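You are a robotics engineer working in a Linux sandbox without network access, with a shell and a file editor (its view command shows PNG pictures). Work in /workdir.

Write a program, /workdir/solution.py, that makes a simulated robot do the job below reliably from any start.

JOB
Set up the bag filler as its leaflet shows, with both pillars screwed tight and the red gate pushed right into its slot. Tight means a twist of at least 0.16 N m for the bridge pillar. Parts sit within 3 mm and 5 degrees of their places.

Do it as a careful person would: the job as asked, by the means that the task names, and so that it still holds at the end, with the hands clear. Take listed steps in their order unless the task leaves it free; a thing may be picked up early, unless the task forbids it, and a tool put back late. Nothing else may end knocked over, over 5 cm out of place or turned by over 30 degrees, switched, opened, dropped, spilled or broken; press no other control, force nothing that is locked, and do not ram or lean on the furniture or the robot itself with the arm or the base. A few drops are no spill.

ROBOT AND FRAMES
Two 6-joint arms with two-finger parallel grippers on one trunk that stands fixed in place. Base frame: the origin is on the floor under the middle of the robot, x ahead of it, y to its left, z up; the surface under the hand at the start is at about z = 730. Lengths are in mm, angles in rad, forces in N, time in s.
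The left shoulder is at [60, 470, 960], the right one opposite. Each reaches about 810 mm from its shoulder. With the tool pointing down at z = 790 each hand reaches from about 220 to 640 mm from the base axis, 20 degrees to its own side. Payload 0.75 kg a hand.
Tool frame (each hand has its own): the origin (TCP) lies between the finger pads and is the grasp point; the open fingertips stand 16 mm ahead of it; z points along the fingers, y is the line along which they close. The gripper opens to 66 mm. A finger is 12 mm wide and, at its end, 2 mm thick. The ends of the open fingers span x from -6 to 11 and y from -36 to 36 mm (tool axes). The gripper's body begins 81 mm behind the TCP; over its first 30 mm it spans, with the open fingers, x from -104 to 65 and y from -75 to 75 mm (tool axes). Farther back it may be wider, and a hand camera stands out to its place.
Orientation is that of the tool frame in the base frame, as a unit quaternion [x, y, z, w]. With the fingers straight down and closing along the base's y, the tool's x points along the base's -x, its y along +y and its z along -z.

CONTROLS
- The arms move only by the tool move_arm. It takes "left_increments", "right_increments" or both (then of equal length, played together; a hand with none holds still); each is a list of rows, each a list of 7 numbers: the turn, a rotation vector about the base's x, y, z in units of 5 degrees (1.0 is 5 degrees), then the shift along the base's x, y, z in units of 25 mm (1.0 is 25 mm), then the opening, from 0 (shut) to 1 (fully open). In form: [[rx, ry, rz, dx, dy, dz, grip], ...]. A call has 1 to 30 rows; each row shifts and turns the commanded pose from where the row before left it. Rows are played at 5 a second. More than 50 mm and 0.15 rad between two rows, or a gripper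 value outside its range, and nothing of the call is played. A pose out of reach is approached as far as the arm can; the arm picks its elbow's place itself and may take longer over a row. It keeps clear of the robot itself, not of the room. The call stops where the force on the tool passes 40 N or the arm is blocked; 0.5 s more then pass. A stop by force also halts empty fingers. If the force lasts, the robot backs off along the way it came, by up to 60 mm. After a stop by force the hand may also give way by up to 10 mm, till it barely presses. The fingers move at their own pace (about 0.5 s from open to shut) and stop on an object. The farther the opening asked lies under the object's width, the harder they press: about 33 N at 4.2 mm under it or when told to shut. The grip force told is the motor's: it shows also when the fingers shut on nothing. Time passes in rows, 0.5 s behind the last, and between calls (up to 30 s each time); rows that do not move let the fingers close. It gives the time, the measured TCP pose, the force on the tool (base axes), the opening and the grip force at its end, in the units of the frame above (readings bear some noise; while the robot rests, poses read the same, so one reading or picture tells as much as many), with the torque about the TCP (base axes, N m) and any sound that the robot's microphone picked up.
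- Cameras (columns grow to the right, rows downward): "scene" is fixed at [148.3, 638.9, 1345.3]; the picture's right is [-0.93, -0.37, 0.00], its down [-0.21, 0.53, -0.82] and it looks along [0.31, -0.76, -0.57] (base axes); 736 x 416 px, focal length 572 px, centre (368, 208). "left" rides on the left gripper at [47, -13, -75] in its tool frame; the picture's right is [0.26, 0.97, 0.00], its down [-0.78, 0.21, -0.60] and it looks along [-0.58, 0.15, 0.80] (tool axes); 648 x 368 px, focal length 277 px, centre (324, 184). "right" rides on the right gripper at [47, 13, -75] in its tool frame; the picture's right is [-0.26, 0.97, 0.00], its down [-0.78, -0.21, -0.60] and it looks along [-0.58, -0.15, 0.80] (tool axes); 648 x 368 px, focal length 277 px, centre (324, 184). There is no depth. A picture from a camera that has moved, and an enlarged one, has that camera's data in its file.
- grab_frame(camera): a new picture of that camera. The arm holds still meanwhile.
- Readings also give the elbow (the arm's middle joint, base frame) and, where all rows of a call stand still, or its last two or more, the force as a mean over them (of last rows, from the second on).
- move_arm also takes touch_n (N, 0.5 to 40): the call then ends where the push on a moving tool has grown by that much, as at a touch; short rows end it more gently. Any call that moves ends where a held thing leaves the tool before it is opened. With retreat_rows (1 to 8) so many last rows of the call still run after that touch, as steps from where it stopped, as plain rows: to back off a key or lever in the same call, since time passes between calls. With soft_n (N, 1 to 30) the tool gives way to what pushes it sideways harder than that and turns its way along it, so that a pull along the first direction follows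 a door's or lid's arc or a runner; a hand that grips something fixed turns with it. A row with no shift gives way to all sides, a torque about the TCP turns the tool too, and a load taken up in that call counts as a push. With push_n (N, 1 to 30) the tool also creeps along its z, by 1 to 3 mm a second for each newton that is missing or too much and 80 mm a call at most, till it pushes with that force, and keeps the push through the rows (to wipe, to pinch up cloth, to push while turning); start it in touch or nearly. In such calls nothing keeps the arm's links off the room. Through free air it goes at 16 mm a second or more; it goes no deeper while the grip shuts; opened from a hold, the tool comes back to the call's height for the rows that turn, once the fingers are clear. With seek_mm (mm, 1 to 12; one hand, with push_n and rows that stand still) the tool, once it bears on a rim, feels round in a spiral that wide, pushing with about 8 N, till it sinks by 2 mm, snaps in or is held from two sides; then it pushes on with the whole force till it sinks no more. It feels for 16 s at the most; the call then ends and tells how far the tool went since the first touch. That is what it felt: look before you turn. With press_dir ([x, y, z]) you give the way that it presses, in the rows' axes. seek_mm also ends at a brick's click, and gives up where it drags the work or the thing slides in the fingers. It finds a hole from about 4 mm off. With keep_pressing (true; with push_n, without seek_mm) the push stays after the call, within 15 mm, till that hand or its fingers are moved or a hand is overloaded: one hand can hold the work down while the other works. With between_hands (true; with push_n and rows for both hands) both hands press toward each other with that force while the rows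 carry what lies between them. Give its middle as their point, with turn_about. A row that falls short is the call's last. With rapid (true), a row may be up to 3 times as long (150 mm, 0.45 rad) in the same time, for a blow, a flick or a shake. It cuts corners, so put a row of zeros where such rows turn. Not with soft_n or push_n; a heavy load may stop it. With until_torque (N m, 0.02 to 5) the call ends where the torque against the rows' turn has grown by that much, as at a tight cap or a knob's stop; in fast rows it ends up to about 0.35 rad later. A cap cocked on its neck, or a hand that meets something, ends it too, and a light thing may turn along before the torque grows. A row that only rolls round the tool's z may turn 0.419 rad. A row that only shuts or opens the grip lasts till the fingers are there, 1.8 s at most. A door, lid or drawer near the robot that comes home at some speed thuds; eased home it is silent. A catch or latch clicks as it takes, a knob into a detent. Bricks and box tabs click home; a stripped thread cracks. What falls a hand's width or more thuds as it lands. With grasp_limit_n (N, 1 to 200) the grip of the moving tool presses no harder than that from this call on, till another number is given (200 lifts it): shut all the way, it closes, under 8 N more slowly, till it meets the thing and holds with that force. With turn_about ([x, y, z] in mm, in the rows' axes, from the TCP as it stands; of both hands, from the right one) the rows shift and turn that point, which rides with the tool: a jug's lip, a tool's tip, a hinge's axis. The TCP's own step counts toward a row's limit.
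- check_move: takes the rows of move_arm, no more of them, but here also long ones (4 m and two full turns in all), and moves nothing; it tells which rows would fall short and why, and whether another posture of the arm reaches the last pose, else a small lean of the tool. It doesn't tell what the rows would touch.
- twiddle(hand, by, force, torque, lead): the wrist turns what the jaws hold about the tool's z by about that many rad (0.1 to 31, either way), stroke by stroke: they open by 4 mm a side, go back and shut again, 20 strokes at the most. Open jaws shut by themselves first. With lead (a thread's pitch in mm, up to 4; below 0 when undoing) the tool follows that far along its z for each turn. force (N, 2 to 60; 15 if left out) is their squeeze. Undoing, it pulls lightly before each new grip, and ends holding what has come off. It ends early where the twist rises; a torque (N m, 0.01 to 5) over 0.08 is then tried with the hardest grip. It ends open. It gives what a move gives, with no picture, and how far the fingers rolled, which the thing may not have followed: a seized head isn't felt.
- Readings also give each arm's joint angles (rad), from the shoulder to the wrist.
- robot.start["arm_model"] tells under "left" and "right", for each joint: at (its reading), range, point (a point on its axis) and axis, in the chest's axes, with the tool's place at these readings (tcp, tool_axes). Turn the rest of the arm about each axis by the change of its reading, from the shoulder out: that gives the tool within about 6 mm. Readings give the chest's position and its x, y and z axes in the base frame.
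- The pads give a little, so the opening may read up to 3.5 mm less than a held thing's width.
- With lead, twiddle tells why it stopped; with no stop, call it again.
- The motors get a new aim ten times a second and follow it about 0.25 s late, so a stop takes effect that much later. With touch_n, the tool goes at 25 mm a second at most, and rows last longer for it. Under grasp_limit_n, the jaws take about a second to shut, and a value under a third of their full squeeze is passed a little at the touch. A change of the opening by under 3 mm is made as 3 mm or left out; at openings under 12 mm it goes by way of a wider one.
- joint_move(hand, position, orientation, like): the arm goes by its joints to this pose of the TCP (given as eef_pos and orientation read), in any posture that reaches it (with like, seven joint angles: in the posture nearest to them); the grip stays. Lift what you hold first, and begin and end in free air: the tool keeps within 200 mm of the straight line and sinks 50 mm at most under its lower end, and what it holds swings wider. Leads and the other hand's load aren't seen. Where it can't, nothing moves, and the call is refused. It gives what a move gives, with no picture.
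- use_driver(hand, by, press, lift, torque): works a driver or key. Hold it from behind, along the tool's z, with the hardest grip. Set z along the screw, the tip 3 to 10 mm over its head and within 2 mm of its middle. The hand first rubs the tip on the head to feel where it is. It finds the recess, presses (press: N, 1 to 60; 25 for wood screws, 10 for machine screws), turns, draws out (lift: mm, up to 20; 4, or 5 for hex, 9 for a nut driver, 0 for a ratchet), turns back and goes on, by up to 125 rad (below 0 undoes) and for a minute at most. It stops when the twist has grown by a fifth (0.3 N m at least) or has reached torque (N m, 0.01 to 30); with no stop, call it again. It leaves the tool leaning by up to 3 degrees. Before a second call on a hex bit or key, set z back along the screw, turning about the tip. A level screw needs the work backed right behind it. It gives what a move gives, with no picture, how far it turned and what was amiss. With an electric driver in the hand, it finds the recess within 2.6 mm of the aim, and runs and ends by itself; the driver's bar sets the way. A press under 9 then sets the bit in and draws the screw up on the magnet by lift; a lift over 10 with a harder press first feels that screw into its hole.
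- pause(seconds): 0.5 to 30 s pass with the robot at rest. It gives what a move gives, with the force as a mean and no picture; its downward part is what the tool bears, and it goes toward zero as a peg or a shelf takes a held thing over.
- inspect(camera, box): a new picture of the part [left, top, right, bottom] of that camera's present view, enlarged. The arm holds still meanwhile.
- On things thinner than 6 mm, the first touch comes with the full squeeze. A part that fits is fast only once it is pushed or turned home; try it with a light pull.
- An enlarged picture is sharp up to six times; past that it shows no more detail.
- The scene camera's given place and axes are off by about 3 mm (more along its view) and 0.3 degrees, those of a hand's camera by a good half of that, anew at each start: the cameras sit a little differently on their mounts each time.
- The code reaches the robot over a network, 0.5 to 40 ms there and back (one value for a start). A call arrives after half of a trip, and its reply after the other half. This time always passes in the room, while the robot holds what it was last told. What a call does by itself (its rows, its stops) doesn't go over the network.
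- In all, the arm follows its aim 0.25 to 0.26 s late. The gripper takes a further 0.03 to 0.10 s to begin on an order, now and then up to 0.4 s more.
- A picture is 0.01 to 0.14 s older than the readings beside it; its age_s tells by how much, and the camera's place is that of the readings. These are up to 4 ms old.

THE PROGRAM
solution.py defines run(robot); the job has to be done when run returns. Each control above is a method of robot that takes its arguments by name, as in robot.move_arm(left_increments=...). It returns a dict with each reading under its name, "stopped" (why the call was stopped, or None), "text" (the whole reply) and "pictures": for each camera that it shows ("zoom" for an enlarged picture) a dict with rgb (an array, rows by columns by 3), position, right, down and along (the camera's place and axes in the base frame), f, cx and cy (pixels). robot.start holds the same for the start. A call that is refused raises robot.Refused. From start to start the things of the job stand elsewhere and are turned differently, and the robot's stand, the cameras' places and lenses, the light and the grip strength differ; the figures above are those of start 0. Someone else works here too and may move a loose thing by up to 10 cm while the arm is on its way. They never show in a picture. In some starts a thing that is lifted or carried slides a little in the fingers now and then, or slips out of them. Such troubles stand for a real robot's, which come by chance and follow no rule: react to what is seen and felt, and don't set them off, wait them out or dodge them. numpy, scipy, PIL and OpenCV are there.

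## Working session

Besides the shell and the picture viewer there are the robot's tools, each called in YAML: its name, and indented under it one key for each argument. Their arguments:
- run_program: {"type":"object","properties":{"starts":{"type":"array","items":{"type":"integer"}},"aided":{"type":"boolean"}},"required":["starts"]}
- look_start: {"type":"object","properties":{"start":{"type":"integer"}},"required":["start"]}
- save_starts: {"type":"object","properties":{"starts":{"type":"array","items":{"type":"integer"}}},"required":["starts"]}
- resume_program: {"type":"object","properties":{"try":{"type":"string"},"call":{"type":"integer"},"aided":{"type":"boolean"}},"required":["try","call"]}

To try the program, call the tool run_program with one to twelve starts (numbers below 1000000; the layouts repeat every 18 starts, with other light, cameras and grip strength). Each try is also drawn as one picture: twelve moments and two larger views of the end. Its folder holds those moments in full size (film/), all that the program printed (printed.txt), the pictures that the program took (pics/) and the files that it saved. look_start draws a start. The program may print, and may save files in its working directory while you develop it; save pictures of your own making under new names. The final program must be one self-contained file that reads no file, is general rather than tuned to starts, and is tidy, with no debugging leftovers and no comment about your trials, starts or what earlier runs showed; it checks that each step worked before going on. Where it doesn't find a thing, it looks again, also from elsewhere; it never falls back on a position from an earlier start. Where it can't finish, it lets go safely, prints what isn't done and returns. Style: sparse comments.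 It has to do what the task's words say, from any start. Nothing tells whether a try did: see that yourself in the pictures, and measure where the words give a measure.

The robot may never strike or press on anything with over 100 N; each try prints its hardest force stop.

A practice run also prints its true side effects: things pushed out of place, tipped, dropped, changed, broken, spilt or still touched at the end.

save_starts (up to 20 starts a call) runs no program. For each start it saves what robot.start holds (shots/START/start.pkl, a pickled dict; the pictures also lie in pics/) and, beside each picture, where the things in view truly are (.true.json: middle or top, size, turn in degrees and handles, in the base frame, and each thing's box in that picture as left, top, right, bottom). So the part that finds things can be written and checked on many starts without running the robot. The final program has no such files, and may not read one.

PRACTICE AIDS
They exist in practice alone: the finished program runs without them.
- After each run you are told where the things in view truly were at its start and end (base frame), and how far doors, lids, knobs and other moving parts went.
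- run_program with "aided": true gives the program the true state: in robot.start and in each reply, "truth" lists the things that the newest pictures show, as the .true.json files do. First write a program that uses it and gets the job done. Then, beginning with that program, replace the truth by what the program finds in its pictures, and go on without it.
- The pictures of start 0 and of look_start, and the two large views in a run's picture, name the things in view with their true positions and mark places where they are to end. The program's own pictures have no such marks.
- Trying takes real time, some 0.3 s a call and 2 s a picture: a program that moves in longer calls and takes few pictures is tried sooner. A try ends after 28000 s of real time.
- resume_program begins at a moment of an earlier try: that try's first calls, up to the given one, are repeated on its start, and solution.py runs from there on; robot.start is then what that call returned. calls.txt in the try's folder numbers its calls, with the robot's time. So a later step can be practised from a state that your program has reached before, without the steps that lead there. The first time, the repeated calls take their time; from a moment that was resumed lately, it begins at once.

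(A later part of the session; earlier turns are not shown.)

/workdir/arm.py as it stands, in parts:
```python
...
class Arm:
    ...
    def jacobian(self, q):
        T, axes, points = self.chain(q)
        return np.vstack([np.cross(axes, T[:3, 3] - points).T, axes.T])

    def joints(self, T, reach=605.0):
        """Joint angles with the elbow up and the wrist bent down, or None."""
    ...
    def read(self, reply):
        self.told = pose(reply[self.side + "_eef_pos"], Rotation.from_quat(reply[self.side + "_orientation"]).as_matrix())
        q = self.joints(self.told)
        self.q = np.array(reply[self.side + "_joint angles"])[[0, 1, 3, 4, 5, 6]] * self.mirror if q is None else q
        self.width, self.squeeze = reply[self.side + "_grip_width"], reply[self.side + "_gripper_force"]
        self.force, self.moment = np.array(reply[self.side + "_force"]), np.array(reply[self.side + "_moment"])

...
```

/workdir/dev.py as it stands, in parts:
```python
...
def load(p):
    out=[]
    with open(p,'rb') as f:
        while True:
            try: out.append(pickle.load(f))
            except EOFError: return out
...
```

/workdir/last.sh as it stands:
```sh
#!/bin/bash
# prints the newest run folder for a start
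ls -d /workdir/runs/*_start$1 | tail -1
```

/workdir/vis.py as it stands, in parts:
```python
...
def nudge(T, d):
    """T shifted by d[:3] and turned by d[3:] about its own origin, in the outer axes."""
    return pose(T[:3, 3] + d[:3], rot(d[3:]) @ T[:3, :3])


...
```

```bash
cd /workdir && d=$(./last.sh 3); cat $d/mon.txt | cut -c1-160
```

```text
   8 pause        14.40 dq [  -0.3    5.0  -10.9    1.9    8.1   -0.4] o-q [   3.3    8.8    5.8   -0.2   -5.4   -0.5] p [ 458.5   -2.9  929.3]
   9 pause        15.40 dq [   0.0    0.0    0.0    0.0    0.0    0.0] o-q [   3.3    8.8    5.8   -0.2   -5.4   -0.5] p [ 458.5   -2.9  929.3]
  10 pause        16.50 dq [   0.1    0.5   -1.0   -0.0    0.4    0.2] o-q [   3.2    8.3    6.9   -0.2   -5.8   -0.7] p [ 458.5   -2.8  929.3]
  11 zero         17.20 dq [   0.0    0.0    0.0    0.0    0.0    0.0] o-q [   3.2    8.3    6.9   -0.2   -5.8   -0.7] p [ 458.5   -2.8  929.3]
  12 zero         17.90 dq [  -0.6   -2.4    5.1    2.6   -4.5   -3.0] o-q [   3.8   10.6    1.8   -2.8   -1.3    2.3] p [ 458.5   -2.7  929.3]
  13 zero         18.60 dq [   0.0    0.0    0.0    0.0    0.0    0.0] o-q [   3.8   10.6    1.8   -2.8   -1.3    2.3] p [ 458.5   -2.7  929.3]
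  14 zero         19.40 dq [   0.0   -1.0    1.6    0.0   -0.6   -0.1] o-q [   3.8   11.6    0.2   -2.8   -0.8    2.5] p [ 458.4   -2.8  929.4]
  15 j2 +4        20.10 dq [   0.5    5.6   -7.4   -4.5    7.6    3.3] o-q [   3.3    6.1   11.5    1.7   -8.3   -0.8] p [ 458.5   -3.4  928.0]
  16 j2 +4        20.80 dq [   1.7   -7.0   27.0    0.1  -20.2    0.2] o-q [   1.6   13.1  -11.5    1.6   11.9   -1.0] p [ 457.3   -3.3  923.9]
  17   pause      22.00 dq [   0.1    2.2   -3.8   -0.1    3.5    0.7] o-q [   1.5   10.9   -7.7    1.7    8.3   -1.7] p [ 457.2   -3.3  923.7]
  18 j2 +4        22.80 dq [  -0.5    4.7   -6.4    0.3   10.3   -3.5] o-q [   1.9    6.2    2.7    1.4   -1.9    1.8] p [ 456.6   -4.1  922.6]
  19 j2 +4        23.50 dq [   0.2   -4.1   11.2   -2.4   -7.5    4.5] o-q [   1.8   10.3   -4.5    3.7    5.6   -2.7] p [ 456.6   -4.7  921.5]
  20   pause      24.70 dq [   0.1    2.7   -5.0   -0.1    4.6   -0.6] o-q [   1.7    7.6    0.6    3.8    1.1   -2.1] p [ 456.5   -4.7  921.4]
  21 j2 +4        25.40 dq [  -0.0   -1.7    7.7    0.3   -1.9   -0.9] o-q [   1.7    9.4   -3.2    3.6    3.0   -1.2] p [ 455.8   -5.4  919.9]
  22 j2 +4        26.10 dq [   0.0    0.3    8.2    2.4   -4.4   -1.6] o-q [   1.7    9.1   -7.4    1.2    7.3    0.4] p [ 455.0   -5.6  917.2]
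  23   pause      27.40 dq [   0.2   -0.9    1.7   -0.3   -1.1    2.9] o-q [   1.5   10.0   -9.1    1.5    8.5   -2.5] p [ 454.9   -5.6  917.2]
  24 j2 +4        28.10 dq [  -0.1    2.1    1.6    0.2    2.4   -0.2] o-q [   1.6    7.9   -6.7    1.3    6.1   -2.2] p [ 454.3   -6.2  915.3]
  25 j2 +4        28.80 dq [   0.6   -2.5    2.2   -2.2    8.4    0.3] o-q [   0.9   10.4   -4.8    3.5   -2.3   -2.6] p [ 452.9   -7.6  915.7]
  26   pause      30.00 dq [   0.1    0.5   -1.3   -0.1    0.7    0.3] o-q [   0.8    9.9   -3.6    3.5   -3.0   -2.9] p [ 452.9   -7.5  915.8]
  27 j2 -4        30.70 dq [  -0.4    2.1   -3.1    4.1   -7.2   -0.0] o-q [   1.2    7.8   -4.5   -0.5    4.1   -2.8] p [ 453.9   -5.8  916.0]
  28 j2 -4        31.50 dq [   0.0   -0.0    0.3    0.0   -0.3   -0.1] o-q [   1.2    7.8   -8.9   -0.6    4.5   -2.7] p [ 453.9   -5.8  915.9]
  29   pause      32.70 dq [   0.0   -0.0    0.3    0.0   -0.3   -0.1] o-q [   1.2    7.8   -9.2   -0.6    4.8   -2.7] p [ 453.9   -5.8  915.8]
  30 j2 -4        33.40 dq [  -0.3   -1.5   -1.5    0.2    3.3   -2.5] o-q [   1.6    9.3  -11.7   -0.8    1.5   -0.2] p [ 453.8   -6.1  917.1]
  31 j2 -4        34.10 dq [   0.1    3.9   -8.3   -4.2    4.3    1.4] o-q [   1.5    5.4   -7.4    3.4   -2.8   -1.6] p [ 454.7   -6.2  917.2]
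  32   pause      35.30 dq [   0.8   -2.7    4.8   -2.4   -4.2    1.8] o-q [   0.7    8.1  -12.1    5.8    1.4   -3.3] p [ 454.7   -6.2  917.3]
  33 j2 -4        36.10 dq [  -0.1   -0.2   -5.8    2.1    1.6    0.6] o-q [   0.8    8.3  -10.3    3.7   -0.3   -3.9] p [ 455.0   -5.4  919.4]
  34 j2 -4        36.80 dq [  -0.5   -1.5   -9.2    1.6    2.9   -0.6] o-q [   1.2    9.8   -5.1    2.1   -3.2   -3.3] p [ 455.8   -4.5  923.4]
  35   pause      38.00 dq [   0.4    0.7   -5.6   -0.3    2.5    2.7] o-q [   0.8    9.1    0.5    2.4   -5.7   -6.0] p [ 456.0   -4.0  924.8]
  36 j2 -4        38.80 dq [   0.1    1.3   -7.7   -4.0    6.5   -1.0] o-q [   0.7    7.8    4.2    6.4  -12.2   -5.0] p [ 456.5   -4.4  926.2]
  37 j2 -4        39.60 dq [  -0.0    2.7   -3.5    4.0   -7.5    0.4] o-q [   0.7    5.1    3.6    2.4   -4.7   -5.4] p [ 457.4   -2.5  926.2]
  38   pause      40.90 dq [   0.2   -5.2   10.0    0.1   -8.7   -1.3] o-q [   0.6   10.3   -6.4    2.3    4.0   -4.0] p [ 457.4   -2.4  926.3]
  39 j2 -4        41.70 dq [  -0.5    1.5   -8.9   -0.2    7.3    1.1] o-q [   1.1    8.8   -1.5    2.5   -3.2   -5.2] p [ 457.7   -2.5  928.1]
  40 j2 -4        42.40 dq [   0.5   -0.9   -3.7   -2.3    2.7   -0.0] o-q [   0.6    9.6   -1.8    4.7   -6.0   -5.1] p [ 457.9   -2.5  929.7]
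  41   pause      43.60 dq [   0.0    0.0    0.0    0.0    0.0    0.0] o-q [   0.6    9.6   -1.8    4.7   -6.0   -5.1] p [ 457.9   -2.5  929.7]
  42 j3 +3        44.40 dq [  -0.2   -0.4    0.8    2.1   -0.6    1.0] o-q [   0.8   10.0   -2.6    5.7   -5.4   -6.2] p [ 457.7   -2.3  929.8]
  43 j3 +3        45.10 dq [  -0.0    1.1   -2.4   -0.1    1.3    0.3] o-q [   0.8    9.0   -0.2    8.7   -6.6   -6.4] p [ 457.8   -2.2  929.9]
  44   pause      46.30 dq [   0.1    2.1    0.9    0.1   -3.0   -0.6] o-q [   0.7    6.8   -1.1    8.6   -3.6   -5.9] p [ 458.0   -1.9  928.4]
  45 j3 +3        47.00 dq [  -0.2   -2.7    0.7    0.3   -2.0   -1.6] o-q [   0.9    9.5   -1.8   11.4   -1.6   -4.3] p [ 458.3   -1.7  929.9]
  46 j3 +3        47.70 dq [   0.5   -1.2    7.8    4.2   -8.2   -2.9] o-q [   0.3   10.7   -9.6   10.2    6.6   -1.4] p [ 457.7   -0.8  928.5]
  47   pause      49.00 dq [   0.1   -0.6    1.7    0.0   -1.2   -0.1] o-q [   0.2   11.3  -11.3   10.2    7.8   -1.3] p [ 457.6   -0.8  928.3]
  48 j3 +3        49.70 dq [  -0.8    2.8   -4.9    2.4    4.2   -1.7] o-q [   1.0    8.5   -6.4   10.8    3.5    0.4] p [ 457.6   -0.8  928.2]
  49 j3 +3        50.40 dq [   0.2    3.4   -5.2    9.9    1.4    1.3] o-q [   0.8    5.1   -1.2    3.8    2.1   -0.9] p [ 456.5    1.0  928.3]
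  50   pause      51.60 dq [  -0.1   -0.6    1.4    0.1   -0.8   -0.3] o-q [   0.9    5.7   -2.6    3.8    2.9   -0.5] p [ 456.5    0.9  928.2]
  51 j3 -3        52.30 dq [   0.1   -0.5    1.0   -0.0   -0.5    0.0] o-q [   0.8    6.2   -3.6    0.8    3.4   -0.5] p [ 456.4    0.9  928.2]
  52 j3 -3        53.10 dq [  -0.5   -0.1    0.4    0.1   -0.3   -0.6] o-q [   1.3    6.2   -4.0   -2.3    3.7    0.0] p [ 456.6    0.7  928.1]
  53   pause      54.30 dq [   0.0   -0.0    0.4    0.0   -0.4   -0.1] o-q [   1.3    6.2   -4.4   -2.4    4.0    0.1] p [ 456.6    0.7  928.0]
  54 j3 -3        55.00 dq [   0.8   -1.2   13.8   -2.0   -6.5    0.2] o-q [   0.4    7.5  -18.2   -3.4   10.5   -0.1] p [ 455.7   -0.1  924.2]
  55 j3 -3        55.70 dq [  -0.8   -0.5    1.3    2.2   -0.6   -1.1] o-q [   1.2    8.0  -19.5   -8.6   11.1    1.1] p [ 455.7   -0.2  924.2]
  56   pause      56.90 dq [   0.5    0.5   -2.0   -2.2    1.3    1.1] o-q [   0.7    7.4  -17.5   -6.4    9.8    0.0] p [ 455.8   -0.2  924.4]
  57 j3 -3        57.70 dq [   0.3    0.2   -0.9  -12.2    0.9    0.1] o-q [   0.4    7.2  -16.6    2.8    8.9   -0.1] p [ 457.3   -1.7  924.0]
  58 j3 -3        58.40 dq [   0.0    0.0   -0.4   -0.0    0.3    0.1] o-q [   0.4    7.2  -16.2   -0.2    8.5   -0.1] p [ 457.3   -1.7  924.1]
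  59   pause      59.60 dq [   0.0   -2.8    4.8    0.1   -4.0   -0.7] o-q [   0.3   10.0  -21.1   -0.3   12.6    0.5] p [ 457.3   -1.7  924.3]
  60 j3 -3        60.30 dq [  -0.1    0.5   -1.3   -0.0    0.8    0.1] o-q [   0.5    9.4  -19.7   -3.3   11.8    0.5] p [ 457.4   -1.7  924.4]
  61 j3 -3        61.10 dq [   0.5    1.4   -9.9   -6.5    8.2    2.9] o-q [  -0.1    8.0   -9.9    0.2    3.6   -2.4] p [ 458.1   -2.2  926.3]
  62   pause      62.40 dq [  -0.6   -2.7   -0.7   -2.0   -0.6   -0.2] o-q [   0.6   10.7   -9.2    2.2    4.2   -2.2] p [ 458.9   -2.5  928.1]
  63 j4 +3        63.10 dq [   0.0   -0.0    0.4    0.0   -0.4   -0.1] o-q [   0.6   10.7   -9.6    2.2    7.5   -2.2] p [ 458.9   -2.5  928.0]
  64 j4 +3        63.80 dq [   0.1    2.5    0.8   -1.9    4.6    0.4] o-q [   0.5    8.2  -10.4    4.1    5.9   -2.5] p [ 458.3   -3.5  925.9]
  65   pause      65.00 dq [  -0.0    0.9   -7.1   -0.2    6.4   -0.1] o-q [   0.5    7.3   -3.3    4.3   -0.5   -2.4] p [ 458.3   -3.5  927.5]
  66 j4 +3        65.70 dq [   0.0    1.0   -2.2    0.3    1.5   -2.6] o-q [   0.5    6.3   -1.1    4.0    1.0    0.1] p [ 458.3   -3.4  927.6]
  67 j4 +3        66.50 dq [  -0.2   -3.8    5.3    2.1    4.5   -0.1] o-q [   0.7   10.1   -6.4    1.9   -0.5    0.2] p [ 456.9   -4.4  928.0]
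  68   pause      67.70 dq [  -0.0    1.1   -3.2   -0.1    2.0    0.4] o-q [   0.7    9.0   -3.3    2.0   -2.4   -0.2] p [ 457.0   -4.3  928.3]
  69 j4 +3        68.40 dq [   0.1    0.5   -1.0   -0.0    0.4    0.2] o-q [   0.6    8.4   -2.2    2.0    0.1   -0.5] p [ 457.0   -4.2  928.3]
  70 j4 +3        69.10 dq [   0.0    0.0    0.0    0.0    0.0    0.0] o-q [   0.6    8.4   -2.2    2.0    3.1   -0.5] p [ 457.0   -4.2  928.3]
  71   pause      70.30 dq [   0.1    0.5   -0.6   -0.0    0.1    0.1] o-q [   0.5    7.9   -1.6    2.1    3.0   -0.6] p [ 457.0   -4.1  928.2]
  72 j4 -3        71.10 dq [   0.1   -0.5    1.0   -0.0   -0.5    0.0] o-q [   0.3    8.5   -2.6    2.1    0.5   -0.6] p [ 456.9   -4.1  928.2]
  73 j4 -3        71.80 dq [   0.4   -1.0   -0.4   -0.1   -0.6    0.5] o-q [  -0.1    9.5   -2.2    2.2   -1.9   -1.1] p [ 456.9   -3.8  929.0]
  74   pause      73.00 dq [  -0.1    0.6   -1.4   -0.0    0.8    0.1] o-q [   0.1    8.9   -0.8    2.2   -2.7   -1.2] p [ 457.0   -3.8  929.1]
  75 j4 -3        73.80 dq [  -1.0   -1.0   -2.9    2.4    0.0   -2.1] o-q [   1.0    9.9    2.1   -0.1   -5.7    1.0] p [ 457.5   -3.5  930.8]
  76 j4 -3        74.50 dq [   0.7    2.1   -3.8   -4.5    1.6    2.8] o-q [   0.3    7.9    5.9    4.4  -10.3   -1.8] p [ 458.0   -3.6  930.6]
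  77   pause      75.80 dq [   0.0    0.5   -2.3   -0.1   -0.2    0.2] o-q [   0.3    7.4    8.1    4.5  -10.1   -2.0] p [ 458.3   -3.3  931.1]
  78 j4 -3        76.50 dq [   0.0   -0.3    2.5    2.4   -8.1   -2.6] o-q [   0.3    7.8    5.6    2.1   -5.1    0.6] p [ 458.8   -2.2  930.9]
  79 j4 -3        77.20 dq [  -0.6    2.1   -7.7    1.9    5.6    0.5] o-q [   0.9    5.7   13.4    0.2  -13.7    0.1] p [ 458.9   -2.0  932.1]
  80   pause      78.40 dq [  -0.0    1.1   -2.1   -0.0    1.0    0.2] o-q [   0.9    4.6   15.4    0.2  -14.6   -0.1] p [ 459.0   -1.9  932.1]
  81 j4 -3        79.20 dq [   0.8    0.1    2.2   -4.5   -8.6    2.8] o-q [   0.1    4.5   13.3    4.7   -9.0   -2.9] p [ 460.2   -1.3  931.5]
  82 j4 -3        79.90 dq [   0.0   -0.1    0.8    0.0   -0.7   -0.2] o-q [   0.1    4.6   12.4    4.7  -11.3   -2.7] p [ 460.2   -1.3  931.3]
  83   pause      81.10 dq [   0.0   -0.0    0.4    0.0   -0.4   -0.1] o-q [   0.1    4.7   12.0    4.6  -10.9   -2.6] p [ 460.2   -1.3  931.2]
  85 pause        84.80 dq [   0.2   -1.9    2.9    0.1   -1.0   -2.5] o-q [   6.4  -13.3    9.9   -2.0   -9.0    9.3] p [ 351.4 -131.5  850.8]
  86 pause        85.80 dq [   0.2   -0.4    0.2   -0.0    0.2    0.2] o-q [   6.3  -12.9    9.6   -1.9   -9.2    9.1] p [ 351.3 -131.5  850.9]
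  87 pause        86.90 dq [   0.0   -0.6    0.6   -0.0    0.0    0.0] o-q [   6.2  -12.3    9.1   -1.9   -9.2    9.0] p [ 351.2 -131.6  851.0]
  88 zero         87.60 dq [   0.0   -0.2   -0.1    0.0    0.3   -0.0] o-q [   6.2  -12.2    9.2   -1.9   -9.4    9.0] p [ 351.2 -131.6  851.1]
  89 zero         88.30 dq [   0.0   -0.2   -0.1    0.0    0.3   -0.0] o-q [   6.2  -12.0    9.3   -1.9   -9.7    9.0] p [ 351.2 -131.6  851.2]
  90 zero         89.00 dq [   0.2   -0.2    0.3   -0.0   -0.1    0.2] o-q [   6.1  -11.8    9.0   -1.9   -9.6    8.9] p [ 351.1 -131.6  851.2]
  91 zero         89.80 dq [   0.0   -0.2   -0.1    0.0    0.3   -0.0] o-q [   6.1  -11.6    9.1   -1.9   -9.9    8.9] p [ 351.1 -131.6  851.3]
  92 j2 +4        90.50 dq [   0.5   -1.0    8.5   -0.3   -7.4    3.3] o-q [   5.6  -10.7    4.6   -1.6   -2.5    5.5] p [ 350.0 -132.6  849.6]
  93 j2 +4        91.20 dq [   3.0    0.2    2.4   -4.9   -0.7    5.9] o-q [   2.6  -10.9    6.2    3.3   -1.8   -0.4] p [ 349.1 -132.8  848.9]
  94   pause      92.40 dq [   1.2   -0.4   -0.1   -0.1    0.5    1.2] o-q [   1.4  -10.4    6.3    3.4   -2.3   -1.6] p [ 348.7 -132.5  849.1]
  95 j2 +4        93.10 dq [  -0.4   -1.1    2.0    1.2    0.8   -1.1] o-q [   1.8   -9.4    8.2    2.2   -3.1   -0.5] p [ 348.2 -133.1  849.0]
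  96 j2 +4        93.90 dq [   0.5   -0.9    9.9    2.0   -5.5    2.0] o-q [   1.3   -8.6    2.3    0.2    2.4   -2.5] p [ 346.2 -134.6  846.8]
  97   pause      95.10 dq [  -0.5   -0.8    0.6    2.3   -0.7   -1.9] o-q [   1.8   -7.8    1.7   -2.2    3.1   -0.6] p [ 346.1 -134.5  847.0]
  98 j2 +4        95.80 dq [   1.3    0.4    3.1   -3.6    0.1    3.4] o-q [   0.5   -8.2    2.6    1.4    3.0   -4.1] p [ 345.3 -135.4  846.0]
  99 j2 +4        96.50 dq [  -0.8   -0.2    4.1    0.3    0.5   -3.5] o-q [   1.3   -8.0    2.4    1.1    2.5   -0.5] p [ 344.5 -136.8  845.0]
 100   pause      97.70 dq [   0.4   -0.5    0.5   -0.0    0.0    0.4] o-q [   0.9   -7.5    1.9    1.2    2.5   -0.9] p [ 344.3 -136.8  845.1]
 101 j2 +4        98.50 dq [   0.2   -0.8    4.1    1.0   -1.4    2.2] o-q [   0.7   -6.7    1.9    0.2    3.9   -3.2] p [ 343.4 -137.5  844.4]
 102 j2 +4        99.20 dq [   0.2    0.5    0.6   -2.2    8.8    3.4] o-q [   0.5   -7.2    5.3    2.4   -4.9   -6.5] p [ 342.3 -139.2  843.9]
 103   pause      100.40 dq [  -0.0   -0.4   -0.2    0.1    0.6   -1.9] o-q [   0.5   -6.9    5.5    2.3   -5.5   -4.6] p [ 342.3 -139.2  844.1]
 104 j2 -4        101.10 dq [  -0.7   -0.1   -0.2    4.9   -1.6   -9.9] o-q [   1.2   -6.8    1.7   -2.6   -3.9    5.3] p [ 342.2 -138.6  844.2]
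 105 j2 -4        101.80 dq [   0.5   -0.9    1.3   -1.1   -2.2   -1.4] o-q [   0.7   -5.9   -3.5   -1.5   -1.7    6.7] p [ 342.2 -138.5  844.3]
 106   pause      103.10 dq [  -0.1    0.2   -1.6    0.0    1.4   -0.1] o-q [   0.7   -6.1   -1.9   -1.5   -3.1    6.8] p [ 342.4 -138.3  844.6]
 107 j2 -4        103.80 dq [   0.2    1.3   -7.4    0.0    6.1    0.2] o-q [   0.5   -7.3    1.5   -1.5   -9.2    6.7] p [ 343.2 -137.2  845.9]
 108 j2 -4        104.50 dq [  -0.3   -2.6    3.1    0.8  -12.1    3.8] o-q [   0.8   -4.8   -5.7   -2.3    2.9    2.9] p [ 344.2 -136.0  846.4]
 109   pause      105.70 dq [  -0.0    0.2   -0.7    0.0    0.5   -0.0] o-q [   0.8   -5.0   -4.9   -2.3    2.4    2.9] p [ 344.3 -135.9  846.5]
 110 j2 -4        106.50 dq [  -0.7    0.4   -4.2    1.2    1.0   -1.4] o-q [   1.5   -5.4   -4.7   -3.5    1.3    4.3] p [ 345.2 -135.0  847.4]
 111 j2 -4        107.20 dq [   0.9   -0.3   -4.1   -7.1    2.7    6.8] o-q [   0.6   -5.0   -4.6    3.5   -1.3   -2.5] p [ 346.4 -134.7  848.6]
 112   pause      108.40 dq [  -0.5   -1.1    0.9    1.2   -2.5   -1.1] o-q [   1.1   -3.9   -5.6    2.4    1.1   -1.4] p [ 346.6 -134.5  848.9]
 113 j2 -4        109.10 dq [  -0.3    0.8   -2.9    2.3    1.2   -1.7] o-q [   1.4   -4.7   -6.7    0.0   -0.0    0.4] p [ 346.9 -133.8  849.3]
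 114 j2 -4        109.80 dq [   0.7   -0.2   -5.2   -0.2    1.0    2.7] o-q [   0.7   -4.4   -5.5    0.3   -1.0   -2.3] p [ 347.8 -132.3  850.8]
 115   pause      111.00 dq [  -0.7   -0.4   -0.5    2.4   -0.1   -2.1] o-q [   1.4   -4.0   -5.0   -2.1   -0.9   -0.2] p [ 347.9 -132.1  851.1]
 116 j2 -4        111.80 dq [   0.6   -0.1   -4.4   -2.4    0.9    1.9] o-q [   0.8   -3.9   -4.6    0.3   -1.8   -2.1] p [ 348.9 -131.1  852.3]
 117 j2 -4        112.50 dq [  -0.4    1.2   -6.2    2.4    4.2   -1.8] o-q [   1.3   -5.0   -2.4   -2.1   -6.0   -0.3] p [ 349.6 -130.0  853.4]
 118   pause      113.70 dq [  -0.3   -0.7   -0.2    1.2   -1.8   -1.0] o-q [   1.6   -4.3   -2.2   -3.3   -4.2    0.7] p [ 349.9 -129.6  853.8]
 119 j3 +3        114.40 dq [   0.4   -0.9    0.3   -0.0    0.6    0.4] o-q [   1.2   -3.5   -2.5   -0.2   -4.7    0.3] p [ 349.7 -129.6  854.1]
 120 j3 +3        115.20 dq [   0.9    0.4   -0.3   -2.6   -3.5    5.1] o-q [   0.3   -3.8   -2.2    5.4   -1.2   -4.8] p [ 350.2 -129.0  854.1]
 121   pause      116.40 dq [  -0.7   -0.5    0.5    2.4   -1.0   -2.9] o-q [   1.0   -3.4   -2.7    3.0   -0.2   -1.9] p [ 350.2 -128.9  854.2]
 122 j3 +3        117.10 dq [   0.2    0.0   -0.5   -0.0    0.4    0.2] o-q [   0.9   -3.4   -2.2    6.0   -0.6   -2.1] p [ 350.2 -128.8  854.3]
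 123 j3 +3        117.80 dq [   0.0   -0.2   -0.1    0.0    0.3   -0.0] o-q [   0.9   -3.2   -2.1    9.0   -0.9   -2.1] p [ 350.2 -128.8  854.4]
 124   pause      119.00 dq [   0.2    0.0   -0.5   -0.0    0.4    0.2] o-q [   0.7   -3.2   -1.7    9.0   -1.3   -2.2] p [ 350.2 -128.7  854.5]
 125 j3 +3        119.80 dq [   0.4   -1.1    1.1   13.5   -0.9   -4.8] o-q [   0.3   -2.2   -2.8   -1.4   -0.4    2.6] p [ 348.4 -127.3  854.7]
 126 j3 +3        120.50 dq [   0.2    0.0   -0.5   -0.0    0.4    0.2] o-q [   0.2   -2.2   -2.3    1.6   -0.8    2.4] p [ 348.4 -127.2  854.8]
 127   pause      121.70 dq [   0.0   -0.2   -0.1   -0.0    0.3    0.0] o-q [   0.2   -2.0   -2.2    1.6   -1.1    2.4] p [ 348.4 -127.2  854.9]
 128 j3 -3        122.40 dq [  -0.0    0.4   -0.7    0.0    0.3   -0.0] o-q [   0.2   -2.4   -1.5   -1.4   -1.3    2.4] p [ 348.5 -127.1  854.9]
 129 j3 -3        123.10 dq [   0.2   -0.6    0.5   -2.1    0.9   -1.2] o-q [   0.0   -1.8   -2.1   -2.3   -2.2    3.7] p [ 348.5 -127.5  855.0]
 130   pause      124.40 dq [  -0.5   -0.2   -0.4    0.1    0.7   -0.6] o-q [   0.5   -1.6   -1.6   -2.3   -2.9    4.2] p [ 348.7 -127.6  855.2]
 131 j3 -3        125.10 dq [   0.3    0.1   -0.9   -0.0    0.8    0.3] o-q [   0.2   -1.7   -0.7   -5.3   -3.7    3.9] p [ 348.7 -127.4  855.4]
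 132 j3 -3        125.80 dq [   0.0   -0.2   -0.1   -0.0    0.3    0.0] o-q [   0.2   -1.5   -0.6   -8.3   -4.0    3.9] p [ 348.7 -127.4  855.5]
 133   pause      127.00 dq [  -0.2    0.0   -0.4    0.0    0.4   -0.2] o-q [   0.4   -1.5   -0.2   -8.3   -4.4    4.1] p [ 348.8 -127.4  855.6]
 134 j3 -3        127.70 dq [   1.0   -0.5    1.5  -13.8    0.1    9.7] o-q [  -0.6   -1.1   -1.7    2.5   -4.5   -5.7] p [ 349.8 -128.9  855.4]
 135 j3 -3        128.50 dq [  -0.0    0.4   -1.1   -2.2    1.7    1.3] o-q [  -0.6   -1.5   -0.6    1.8   -6.1   -6.9] p [ 350.1 -129.1  855.5]
 136   pause      129.70 dq [  -0.5   -1.6    1.7    1.2   -2.9   -1.9] o-q [  -0.1    0.1   -2.2    0.6   -3.2   -5.0] p [ 350.2 -129.0  855.8]
 137 j3 -3        130.40 dq [   0.4    1.5   -2.7   -4.5   -1.4    1.2] o-q [  -0.5   -1.4    0.5    2.1   -1.8   -6.2] p [ 351.3 -128.5  855.9]
 138 j3 -3        131.10 dq [  -0.3   -0.3    1.0    0.3   -5.2   -4.8] o-q [  -0.3   -1.1   -0.5   -1.2    3.4   -1.4] p [ 351.8 -128.0  855.9]
 139   pause      132.30 dq [   0.0    0.0    0.0    0.0    0.0    0.0] o-q [  -0.3   -1.1   -0.5   -1.2    3.4   -1.4] p [ 351.8 -128.0  855.9]
 140 j4 +3        133.10 dq [  -0.6   -1.0    1.0    1.3    6.1   -1.5] o-q [   0.4   -0.1   -1.6   -2.5    0.2    0.1] p [ 350.9 -129.2  855.9]
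 141 j4 +3        133.80 dq [   1.1   -0.4    0.4   -3.6   -0.8    3.2] o-q [  -0.7    0.3   -2.0    1.1    4.0   -3.1] p [ 351.0 -129.2  856.0]
 142   pause      135.00 dq [   0.0   -0.2   -0.1    0.0    0.3   -0.0] o-q [  -0.7    0.5   -1.9    1.1    3.8   -3.1] p [ 351.0 -129.2  856.1]
 143 j4 +3        135.70 dq [   0.0    0.0    0.0    0.0    0.0    0.0] o-q [  -0.7    0.5   -1.9    1.1    6.8   -3.1] p [ 351.0 -129.2  856.1]
 144 j4 +3        136.40 dq [  -1.5    0.7   -1.4    1.6    6.9   -4.3] o-q [   0.7   -0.3   -0.5   -0.5    2.9    1.2] p [ 350.7 -130.2  856.0]
 145   pause      137.70 dq [   0.0   -0.2   -0.1    0.0    0.3   -0.0] o-q [   0.7   -0.1   -0.4   -0.5    2.6    1.2] p [ 350.7 -130.2  856.1]
 146 j4 +3        138.40 dq [   0.0    0.0    0.0    0.0    0.0    0.0] o-q [   0.7   -0.1   -0.4   -0.5    5.6    1.2] p [ 350.7 -130.2  856.1]
 147 j4 +3        139.10 dq [   1.0    0.3   -0.7   -3.5    4.1    3.0] o-q [  -0.3   -0.3    0.3    2.9    4.5   -1.8] p [ 350.4 -130.7  856.1]
 148   pause      140.30 dq [   0.0   -0.6    0.6   -0.0    0.0    0.0] o-q [  -0.3    0.2   -0.3    2.9    4.5   -1.8] p [ 350.3 -130.8  856.2]
 149 j4 -3        141.10 dq [   0.0    0.0    0.0    0.0    0.0    0.0] o-q [  -0.3    0.2   -0.3    2.9    1.5   -1.8] p [ 350.3 -130.8  856.2]
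 150 j4 -3        141.80 dq [  -0.6   -0.7    1.0    3.6    0.5   -4.5] o-q [   0.2    0.9   -1.3   -0.7   -2.0    2.6] p [ 349.8 -130.9  856.2]
 151   pause      143.00 dq [  -0.5   -0.2    0.0    2.3   -0.7   -1.9] o-q [   0.8    1.1   -1.3   -3.0   -1.3    4.5] p [ 349.8 -130.7  856.3]
 152 j4 -3        143.70 dq [   0.0    0.0    0.0    0.0    0.0    0.0] o-q [   0.8    1.1   -1.3   -3.0   -4.3    4.5] p [ 349.8 -130.7  856.3]
 153 j4 -3        144.40 dq [  -0.2    0.2   -0.3    0.0    0.1   -0.2] o-q [   1.0    0.9   -1.0   -3.0   -7.4    4.7] p [ 349.9 -130.7  856.3]
 154   pause      145.70 dq [  -0.0    0.0   -0.9    0.0    0.8   -0.0] o-q [   1.0    0.9   -0.1   -3.0   -8.2    4.7] p [ 350.0 -130.6  856.5]
 155 j4 -3        146.40 dq [   0.1   -0.0   -0.5   -4.8   -6.6    4.7] o-q [   0.9    0.9    0.4    1.8   -4.6    0.0] p [ 351.5 -129.9  856.8]
 156 j4 -3        147.10 dq [   0.2    0.2   -0.4   -0.0    0.1    0.2] o-q [   0.7    0.7    0.7    1.8   -7.8   -0.1] p [ 351.5 -129.8  856.8]
 157   pause      148.30 dq [   0.4   -0.9    0.8   -1.2   -1.7    1.1] o-q [   0.3    1.5   -0.1    3.0   -6.0   -1.3] p [ 351.6 -129.7  857.0]
 158 j4 -3        149.00 dq [  -0.8    1.0   -0.6    3.4   -8.5   -2.6] o-q [   1.1    0.5    0.5   -0.4   -0.6    1.4] p [ 352.6 -128.2  856.9]
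 159 j4 -3        149.80 dq [   0.5    0.3   -0.6   -1.2   -1.5    0.4] o-q [   0.6    0.3    1.2    0.8   -2.0    1.0] p [ 352.9 -127.8  857.0]
 160   pause      151.00 dq [   0.5   -0.9    1.7   -1.4   -2.6    3.2] o-q [   0.2    1.2   -0.6    2.2    0.6   -2.2] p [ 352.9 -127.8  857.0]
```

```bash
cd /workdir && cat > j3.py <<'E'
from dev import *; from job import *
np.set_printoptions(precision=1,suppress=True,linewidth=220,formatter={'float':lambda v:'%5.0f'%v})
L=load('runs/017_start3/log.pkl'); tags={int(l[:4]):l[5:17] for l in open('runs/017_start3/mon.txt')}
last=None
for n,(name,k,r) in enumerate(L):
    if 'right_joint angles' not in r: continue
    q=np.array(r['right_joint angles'])[[0,1,3,4,5,6]]*1e3
    if n in tags and (n in (8,85)): q0=q
    if n in tags and (n<62 or n>116): print(n,tags[n],q-q0,r['right_eef_pos'],r['right_orientation'],r['right_force'])
E
python3 j3.py
```

```text
8 pause        [    0     0     0     0     0     0] [458.5, -2.9, 929.3] [-0.693, 0.704, 0.111, 0.11] [-10.9, -11.8, -3.1]
9 pause        [    0     0     0     0     0     0] [458.5, -2.9, 929.3] [-0.693, 0.704, 0.111, 0.11] [-10.8, -10.4, -2.3]
10 pause        [    0     0    -1     0     0     0] [458.5, -2.8, 929.3] [-0.693, 0.704, 0.111, 0.11] [-10.5, -9.2, -1.5]
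11 zero         [    0     2    -1     0     0     0] [458.5, -2.8, 929.3] [-0.693, 0.704, 0.111, 0.11] [-9.2, -10.9, -2.2]
12 zero         [    0     2    -1     0     0     0] [458.5, -2.7, 929.3] [-0.693, 0.703, 0.112, 0.111] [-9.9, -9.0, -1.4]
13 zero         [    0     2    -1     0     1     0] [458.5, -2.7, 929.3] [-0.693, 0.703, 0.112, 0.111] [-8.2, -8.5, -1.6]
14 zero         [    0     2    -1     0     1     0] [458.4, -2.8, 929.4] [-0.693, 0.703, 0.112, 0.111] [-9.9, -9.6, -1.5]
15 j2 +4        [    0     2     0    -2     1     2] [458.5, -3.4, 928.0] [-0.693, 0.704, 0.11, 0.108] [5.3, 4.4, 1.8]
16 j2 +4        [    2     4    13    -2    -7     2] [457.3, -3.3, 923.9] [-0.692, 0.705, 0.11, 0.108] [7.0, 7.1, 2.6]
17   pause      [    2     4    13    -2    -7     2] [457.2, -3.3, 923.7] [-0.692, 0.705, 0.11, 0.107] [7.0, 6.4, 2.7]
18 j2 +4        [    2     2    16    -2    -4     0] [456.6, -4.1, 922.6] [-0.694, 0.704, 0.11, 0.103] [-3.3, -4.2, -1.3]
19 j2 +4        [    2     4    18    -4    -4     2] [456.6, -4.7, 921.5] [-0.692, 0.706, 0.109, 0.103] [-2.1, -3.4, -0.9]
20   pause      [    2     4    18    -4    -4     2] [456.5, -4.7, 921.4] [-0.693, 0.706, 0.109, 0.102] [-1.8, -2.3, -0.3]
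21 j2 +4        [    2     4    23    -4    -4     2] [455.8, -5.4, 919.9] [-0.693, 0.706, 0.109, 0.1] [7.0, 5.8, 2.5]
22 j2 +4        [    2     4    30    -2    -7     2] [455.0, -5.6, 917.2] [-0.693, 0.706, 0.11, 0.098] [0.1, -1.0, 0.0]
23   pause      [    2     4    30    -2    -7     2] [454.9, -5.6, 917.2] [-0.692, 0.707, 0.11, 0.098] [0.3, -0.6, -0.5]
24 j2 +4        [    2     4    35    -2    -7     2] [454.3, -6.2, 915.3] [-0.692, 0.707, 0.11, 0.095] [8.3, 8.0, 2.0]
25 j2 +4        [    2     4    34    -2     3     2] [452.9, -7.6, 915.7] [-0.693, 0.707, 0.109, 0.091] [-8.6, -9.9, -2.6]
26   pause      [    2     4    34    -2     3     2] [452.9, -7.5, 915.8] [-0.693, 0.707, 0.109, 0.091] [-9.2, -8.6, -1.6]
27 j2 -4        [    2     4    34     0    -4     2] [453.9, -5.8, 916.0] [-0.692, 0.707, 0.111, 0.095] [6.7, 6.2, 2.6]
28 j2 -4        [    2     4    34     0    -6     2] [453.9, -5.8, 915.9] [-0.692, 0.707, 0.111, 0.095] [7.1, 5.9, 2.1]
29   pause      [    2     4    34     0    -6     2] [453.9, -5.8, 915.8] [-0.692, 0.707, 0.111, 0.095] [6.1, 5.8, 1.9]
30 j2 -4        [    2     4    32     0    -2     2] [453.8, -6.1, 917.1] [-0.693, 0.706, 0.111, 0.095] [-7.9, -9.0, -2.7]
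31 j2 -4        [    2     4    30    -4    -4     2] [454.7, -6.2, 917.2] [-0.693, 0.706, 0.109, 0.095] [-3.4, -2.6, -0.5]
32   pause      [    2     4    30    -4    -4     2] [454.7, -6.2, 917.3] [-0.693, 0.707, 0.108, 0.096] [-2.4, -2.7, -0.7]
33 j2 -4        [    2     4    25    -4    -2     4] [455.0, -5.4, 919.4] [-0.692, 0.706, 0.109, 0.098] [-3.2, -3.5, -1.5]
34 j2 -4        [    2     2    13    -4     3     4] [455.8, -4.5, 923.4] [-0.693, 0.706, 0.11, 0.102] [-9.2, -10.6, -3.0]
35   pause      [    4     2     7    -4     7     4] [456.0, -4.0, 924.8] [-0.692, 0.706, 0.11, 0.103] [-10.4, -9.8, -3.0]
36 j2 -4        [    4     4     4    -5     8     4] [456.5, -4.4, 926.2] [-0.693, 0.705, 0.108, 0.103] [-4.0, -4.1, -1.2]
37 j2 -4        [    4     4     6    -2    -2     4] [457.4, -2.5, 926.2] [-0.692, 0.705, 0.11, 0.107] [-3.0, -2.0, -0.1]
38   pause      [    4     4     4    -2    -2     4] [457.4, -2.4, 926.3] [-0.692, 0.705, 0.11, 0.109] [-7.6, -7.3, -1.9]
39 j2 -4        [    4     4    -1    -2     1     4] [457.7, -2.5, 928.1] [-0.692, 0.705, 0.11, 0.109] [-11.0, -9.8, -3.0]
40 j2 -4        [    4     4    -6    -4     5     4] [457.9, -2.5, 929.7] [-0.693, 0.705, 0.109, 0.11] [-6.2, -5.9, -1.5]
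41   pause      [    4     4    -6    -4     5     4] [457.9, -2.5, 929.7] [-0.693, 0.705, 0.109, 0.11] [-4.7, -6.3, -1.0]
42 j3 +3        [    4     4    -6    -4     5     4] [457.7, -2.3, 929.8] [-0.692, 0.705, 0.11, 0.11] [-9.1, -8.5, -1.5]
43 j3 +3        [    4     4    -8    -4     5     4] [457.8, -2.2, 929.9] [-0.692, 0.705, 0.11, 0.11] [-8.8, -8.4, -2.7]
44   pause      [    4     4    -3    -2     1     4] [458.0, -1.9, 928.4] [-0.692, 0.705, 0.11, 0.11] [3.1, 2.8, 0.6]
45 j3 +3        [    4     4    -8    -2     1     6] [458.3, -1.7, 929.9] [-0.692, 0.704, 0.11, 0.112] [-7.1, -7.0, -2.0]
46 j3 +3        [    4     4    -3     3    -4     0] [457.7, -0.8, 928.5] [-0.693, 0.704, 0.112, 0.113] [6.4, 6.0, 2.0]
47   pause      [    4     4    -3     3    -4     0] [457.6, -0.8, 928.3] [-0.693, 0.704, 0.112, 0.113] [5.8, 6.0, 2.9]
48 j3 +3        [    4     4    -3     3    -4     0] [457.6, -0.8, 928.2] [-0.693, 0.703, 0.113, 0.112] [6.1, 6.9, 2.4]
49 j3 +3        [    4     4    -1    14    -7     0] [456.5, 1.0, 928.3] [-0.692, 0.703, 0.118, 0.112] [6.0, 5.4, 2.0]
50   pause      [    4     4    -1    14    -7     0] [456.5, 0.9, 928.2] [-0.692, 0.703, 0.118, 0.112] [6.1, 6.1, 2.2]
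51 j3 -3        [    4     4     0    14    -7     0] [456.4, 0.9, 928.2] [-0.692, 0.703, 0.118, 0.112] [1.1, 1.9, 0.2]
52 j3 -3        [    4     4     0    12    -7     0] [456.6, 0.7, 928.1] [-0.692, 0.703, 0.118, 0.112] [2.2, 2.3, 0.4]
53   pause      [    4     4     0    12    -7     0] [456.6, 0.7, 928.0] [-0.692, 0.703, 0.118, 0.112] [3.0, 3.4, 1.2]
54 j3 -3        [    4     4    11    12   -11     0] [455.7, -0.1, 924.2] [-0.692, 0.704, 0.117, 0.109] [10.5, 10.7, 2.2]
55 j3 -3        [    4     4    13    12   -13     0] [455.7, -0.2, 924.2] [-0.692, 0.704, 0.118, 0.109] [-1.6, -0.7, -2.1]
56   pause      [    4     4    11    12   -11     0] [455.8, -0.2, 924.4] [-0.692, 0.704, 0.117, 0.109] [-0.5, -0.4, -2.0]
57 j3 -3        [    4     4    11     2   -11     0] [457.3, -1.7, 924.0] [-0.693, 0.704, 0.111, 0.109] [-0.6, -0.6, -2.1]
58 j3 -3        [    4     4    11     2   -11     0] [457.3, -1.7, 924.1] [-0.693, 0.704, 0.111, 0.109] [-0.7, -0.8, -2.1]
59   pause      [    4     4    11     2   -11     0] [457.3, -1.7, 924.3] [-0.693, 0.704, 0.111, 0.11] [-1.0, -0.6, -1.1]
60 j3 -3        [    4     4    11     2   -11     0] [457.4, -1.7, 924.4] [-0.693, 0.704, 0.111, 0.11] [1.0, 1.7, -0.9]
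61 j3 -3        [    4     2     6    -4    -7     0] [458.1, -2.2, 926.3] [-0.693, 0.704, 0.108, 0.11] [-8.5, -7.9, -2.4]
117 j2 -4        [    5   -11     5     0    -5    13] [349.6, -130.0, 853.4] [-0.388, 0.92, 0.02, 0.048] [-1.4, -2.4, -2.2]
118   pause      [    5   -11     5     0    -5    13] [349.9, -129.6, 853.8] [-0.388, 0.92, 0.021, 0.049] [-2.0, -2.0, -1.7]
119 j3 +3        [    5   -11     3     0    -5    13] [349.7, -129.6, 854.1] [-0.388, 0.92, 0.021, 0.049] [-1.2, -2.6, -2.2]
120 j3 +3        [    5   -11     3     0    -7    13] [350.2, -129.0, 854.1] [-0.387, 0.921, 0.021, 0.051] [2.6, 2.2, -1.1]
121   pause      [    5   -11     3     0    -9    13] [350.2, -128.9, 854.2] [-0.387, 0.92, 0.022, 0.051] [3.0, 2.3, -1.3]
122 j3 +3        [    5   -11     3     0    -9    13] [350.2, -128.8, 854.3] [-0.387, 0.92, 0.022, 0.051] [2.2, 2.1, -2.0]
123 j3 +3        [    5   -11     3     0    -9    13] [350.2, -128.8, 854.4] [-0.387, 0.92, 0.022, 0.051] [2.9, 2.8, -1.2]
124   pause      [    5   -11     5     0    -9    13] [350.2, -128.7, 854.5] [-0.387, 0.92, 0.022, 0.051] [2.8, 2.6, -1.0]
125 j3 +3        [    5   -11     5    15    -9     4] [348.4, -127.3, 854.7] [-0.386, 0.921, 0.027, 0.049] [0.2, 0.1, -1.8]
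126 j3 +3        [    5   -11     3    15    -9     4] [348.4, -127.2, 854.8] [-0.386, 0.921, 0.027, 0.049] [1.5, 1.4, -1.7]
127   pause      [    5   -12     3    15    -9     4] [348.4, -127.2, 854.9] [-0.386, 0.921, 0.027, 0.049] [1.6, 1.4, -1.0]
128 j3 -3        [    5   -12     3    15    -9     4] [348.5, -127.1, 854.9] [-0.386, 0.921, 0.027, 0.049] [1.0, 1.1, -1.1]
129 j3 -3        [    5   -12     3    13    -7     6] [348.5, -127.5, 855.0] [-0.387, 0.92, 0.026, 0.049] [-1.1, 0.6, -2.6]
130   pause      [    5   -12     3    12    -7     6] [348.7, -127.6, 855.2] [-0.387, 0.92, 0.026, 0.049] [-0.7, -0.2, -1.7]
131 j3 -3        [    5   -12     3    12    -7     6] [348.7, -127.4, 855.4] [-0.387, 0.92, 0.026, 0.049] [1.0, 0.6, -2.2]
132 j3 -3        [    5   -12     3    12    -7     6] [348.7, -127.4, 855.5] [-0.387, 0.92, 0.026, 0.049] [-0.1, 0.5, -1.9]
133   pause      [    5   -12     3    12    -7     6] [348.8, -127.4, 855.6] [-0.387, 0.92, 0.026, 0.049] [0.7, 0.8, -1.1]
134 j3 -3        [    5   -12     3     1    -4    13] [349.8, -128.9, 855.4] [-0.387, 0.921, 0.021, 0.051] [-2.1, -2.6, -2.4]
135 j3 -3        [    5   -12     3    -2    -4    14] [350.1, -129.1, 855.5] [-0.387, 0.921, 0.02, 0.051] [-1.2, -2.4, -2.5]
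136   pause      [    5   -12     2    -2    -4    14] [350.2, -129.0, 855.8] [-0.387, 0.92, 0.021, 0.052] [-1.7, -2.9, -2.1]
137 j3 -3        [    5   -12     2    -6    -7    13] [351.3, -128.5, 855.9] [-0.388, 0.92, 0.02, 0.054] [2.3, 4.2, -0.6]
138 j3 -3        [    5   -12     2    -6   -12     9] [351.8, -128.0, 855.9] [-0.39, 0.919, 0.021, 0.056] [4.1, 4.9, 0.6]
139   pause      [    5   -12     3    -6   -12     9] [351.8, -128.0, 855.9] [-0.39, 0.919, 0.021, 0.056] [2.6, 4.6, -0.5]
140 j4 +3        [    5   -14     3    -7    -5     9] [350.9, -129.2, 855.9] [-0.39, 0.919, 0.02, 0.053] [-2.6, -2.5, -2.6]
141 j4 +3        [    5   -14     2    -7    -5     9] [351.0, -129.2, 856.0] [-0.39, 0.919, 0.019, 0.054] [-0.7, -0.3, -0.7]
142   pause      [    5   -14     2    -7    -5     9] [351.0, -129.2, 856.1] [-0.39, 0.919, 0.019, 0.054] [-0.6, -0.5, -0.9]
143 j4 +3        [    5   -14     2    -7    -5     9] [351.0, -129.2, 856.1] [-0.39, 0.919, 0.019, 0.054] [2.2, 2.8, -1.5]
144 j4 +3        [    5   -14     2    -9     0     9] [350.7, -130.2, 856.0] [-0.391, 0.919, 0.018, 0.051] [0.5, -0.2, -2.0]
145   pause      [    5   -14     2    -9     2     9] [350.7, -130.2, 856.1] [-0.391, 0.919, 0.018, 0.051] [0.8, 0.8, -1.3]
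146 j4 +3        [    5   -14     2    -9     2     9] [350.7, -130.2, 856.1] [-0.391, 0.919, 0.018, 0.051] [0.0, 0.7, -2.3]
147 j4 +3        [    5   -14     2    -9     3     9] [350.4, -130.7, 856.1] [-0.391, 0.919, 0.016, 0.05] [0.8, 1.1, -0.8]
148   pause      [    5   -14     2    -9     3     9] [350.3, -130.8, 856.2] [-0.391, 0.919, 0.016, 0.05] [0.9, 0.8, -1.0]
149 j4 -3        [    5   -14     2    -9     3     9] [350.3, -130.8, 856.2] [-0.391, 0.919, 0.016, 0.05] [0.5, 0.0, -1.4]
150 j4 -3        [    5   -14     2    -7     7     7] [349.8, -130.9, 856.2] [-0.392, 0.919, 0.017, 0.049] [1.2, 2.6, -1.2]
151   pause      [    5   -14     3    -6     5     6] [349.8, -130.7, 856.3] [-0.392, 0.919, 0.018, 0.049] [1.5, 3.5, 0.4]
152 j4 -3        [    5   -14     3    -6     5     6] [349.8, -130.7, 856.3] [-0.392, 0.919, 0.018, 0.049] [1.8, 2.8, -1.2]
153 j4 -3        [    5   -14     3    -6     5     6] [349.9, -130.7, 856.3] [-0.392, 0.919, 0.018, 0.049] [-0.8, -0.8, 0.0]
154   pause      [    5   -14     2    -6     5     6] [350.0, -130.6, 856.5] [-0.392, 0.919, 0.018, 0.049] [-1.4, -0.9, -0.8]
155 j4 -3        [    5   -14     2   -11    -2     9] [351.5, -129.9, 856.8] [-0.391, 0.919, 0.018, 0.053] [2.7, 2.1, -1.0]
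156 j4 -3        [    5   -14     2   -11    -2     9] [351.5, -129.8, 856.8] [-0.391, 0.919, 0.018, 0.053] [-1.4, -0.9, -1.8]
157   pause      [    5   -14     2   -11    -2     9] [351.6, -129.7, 857.0] [-0.391, 0.919, 0.018, 0.054] [-2.1, -1.3, -0.7]
158 j4 -3        [    5   -14     2    -9   -12     9] [352.6, -128.2, 856.9] [-0.391, 0.919, 0.021, 0.057] [2.1, 4.3, -0.4]
159 j4 -3        [    5   -14     2    -9   -14     9] [352.9, -127.8, 857.0] [-0.391, 0.918, 0.021, 0.058] [-0.9, -0.4, -0.3]
160   pause      [    5   -14     2    -7   -14     9] [352.9, -127.8, 857.0] [-0.39, 0.918, 0.021, 0.059] [0.0, -1.1, -0.1]
```

```bash
cd /workdir && cat > j4.py <<'E'
from dev import *; from job import *
np.set_printoptions(precision=1,suppress=True,linewidth=220,formatter={'float':lambda v:'%6.1f'%v})
job=pickle.load(open('runs/r015/state_20.pkl','rb')); L=load('runs/015_start3/log.pkl')[:485]+load('runs/016_start3/log.pkl')[1:]
D={'left':[],'right':[]}
for n,(name,k,r) in list(enumerate(L))[21:]:
    if name!='move_arm': continue
    a=job.arms[0 if 'left_increments' in k else 1]; rows=k[a.side+'_increments']
    for row in rows: a.order=nudge(a.order,np.r_[np.array(row[3:6])*25,np.array(row[:3])*np.radians(5)])
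    a.read(r); q=np.array(r[a.side+'_joint angles'])[[0,1,3,4,5,6]]*a.mirror
    J=a.jacobian(q); tau=J[:3].T@a.force/1e3+J[3:].T@a.moment
    D[a.side].append((n,len(rows),a.order,q,tau,a.joints(a.order,620)-q,a.width))
pickle.dump(D,open('tmp/D.pkl','wb'))
# regress increments of (order-q) on increments of tau for single-row calls
for side,d in D.items():
    a=job.arms[side=='right']
    X=np.array([d[i][4]-d[i-1][4] for i in range(1,len(d)) if d[i][1]==1]); Y=np.array([d[i][5]-d[i-1][5] for i in range(1,len(d)) if d[i][1]==1])
    for j in range(6):
        k=(X[:,j]@Y[:,j])/(X[:,j]@X[:,j]); print(side,j,'mrad/Nm %.1f'%(k*1e3),'resid %.1f'%(np.std(Y[:,j]-k*X[:,j])*1e3),'of %.1f'%(np.std(Y[:,j])*1e3),'tau range',np.percentile([x[4][j] for x in d],[3,50,97])*10)
E
python3 j4.py
```

```text
left 0 mrad/Nm -0.1 resid 1.3 of 1.3 tau range [  -5.8    0.1    6.6]
left 1 mrad/Nm -1.7 resid 9.6 of 10.1 tau range [ -52.6   -2.8   27.5]
left 2 mrad/Nm -0.4 resid 4.8 of 4.9 tau range [ -38.4   -3.5   33.0]
left 3 mrad/Nm -1.9 resid 3.5 of 3.5 tau range [  -2.3    0.0    2.1]
left 4 mrad/Nm -0.9 resid 5.1 of 5.4 tau range [ -34.5   -1.0   31.0]
left 5 mrad/Nm -61.4 resid 4.9 of 5.9 tau range [  -2.4   -0.1    0.6]
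right 0 mrad/Nm -0.0 resid 1.5 of 1.5 tau range [  -8.3   -1.1    6.1]
right 1 mrad/Nm -1.5 resid 12.1 of 12.4 tau range [ -29.9    2.6   36.0]
right 2 mrad/Nm -0.3 resid 6.0 of 6.1 tau range [ -37.8   -0.2   45.7]
right 3 mrad/Nm -6.0 resid 3.2 of 3.4 tau range [  -3.5   -0.5    2.4]
right 4 mrad/Nm -0.7 resid 5.8 of 6.0 tau range [ -34.8    0.1   37.5]
right 5 mrad/Nm -39.4 resid 5.1 of 5.4 tau range [  -1.6   -0.0    0.5]
```

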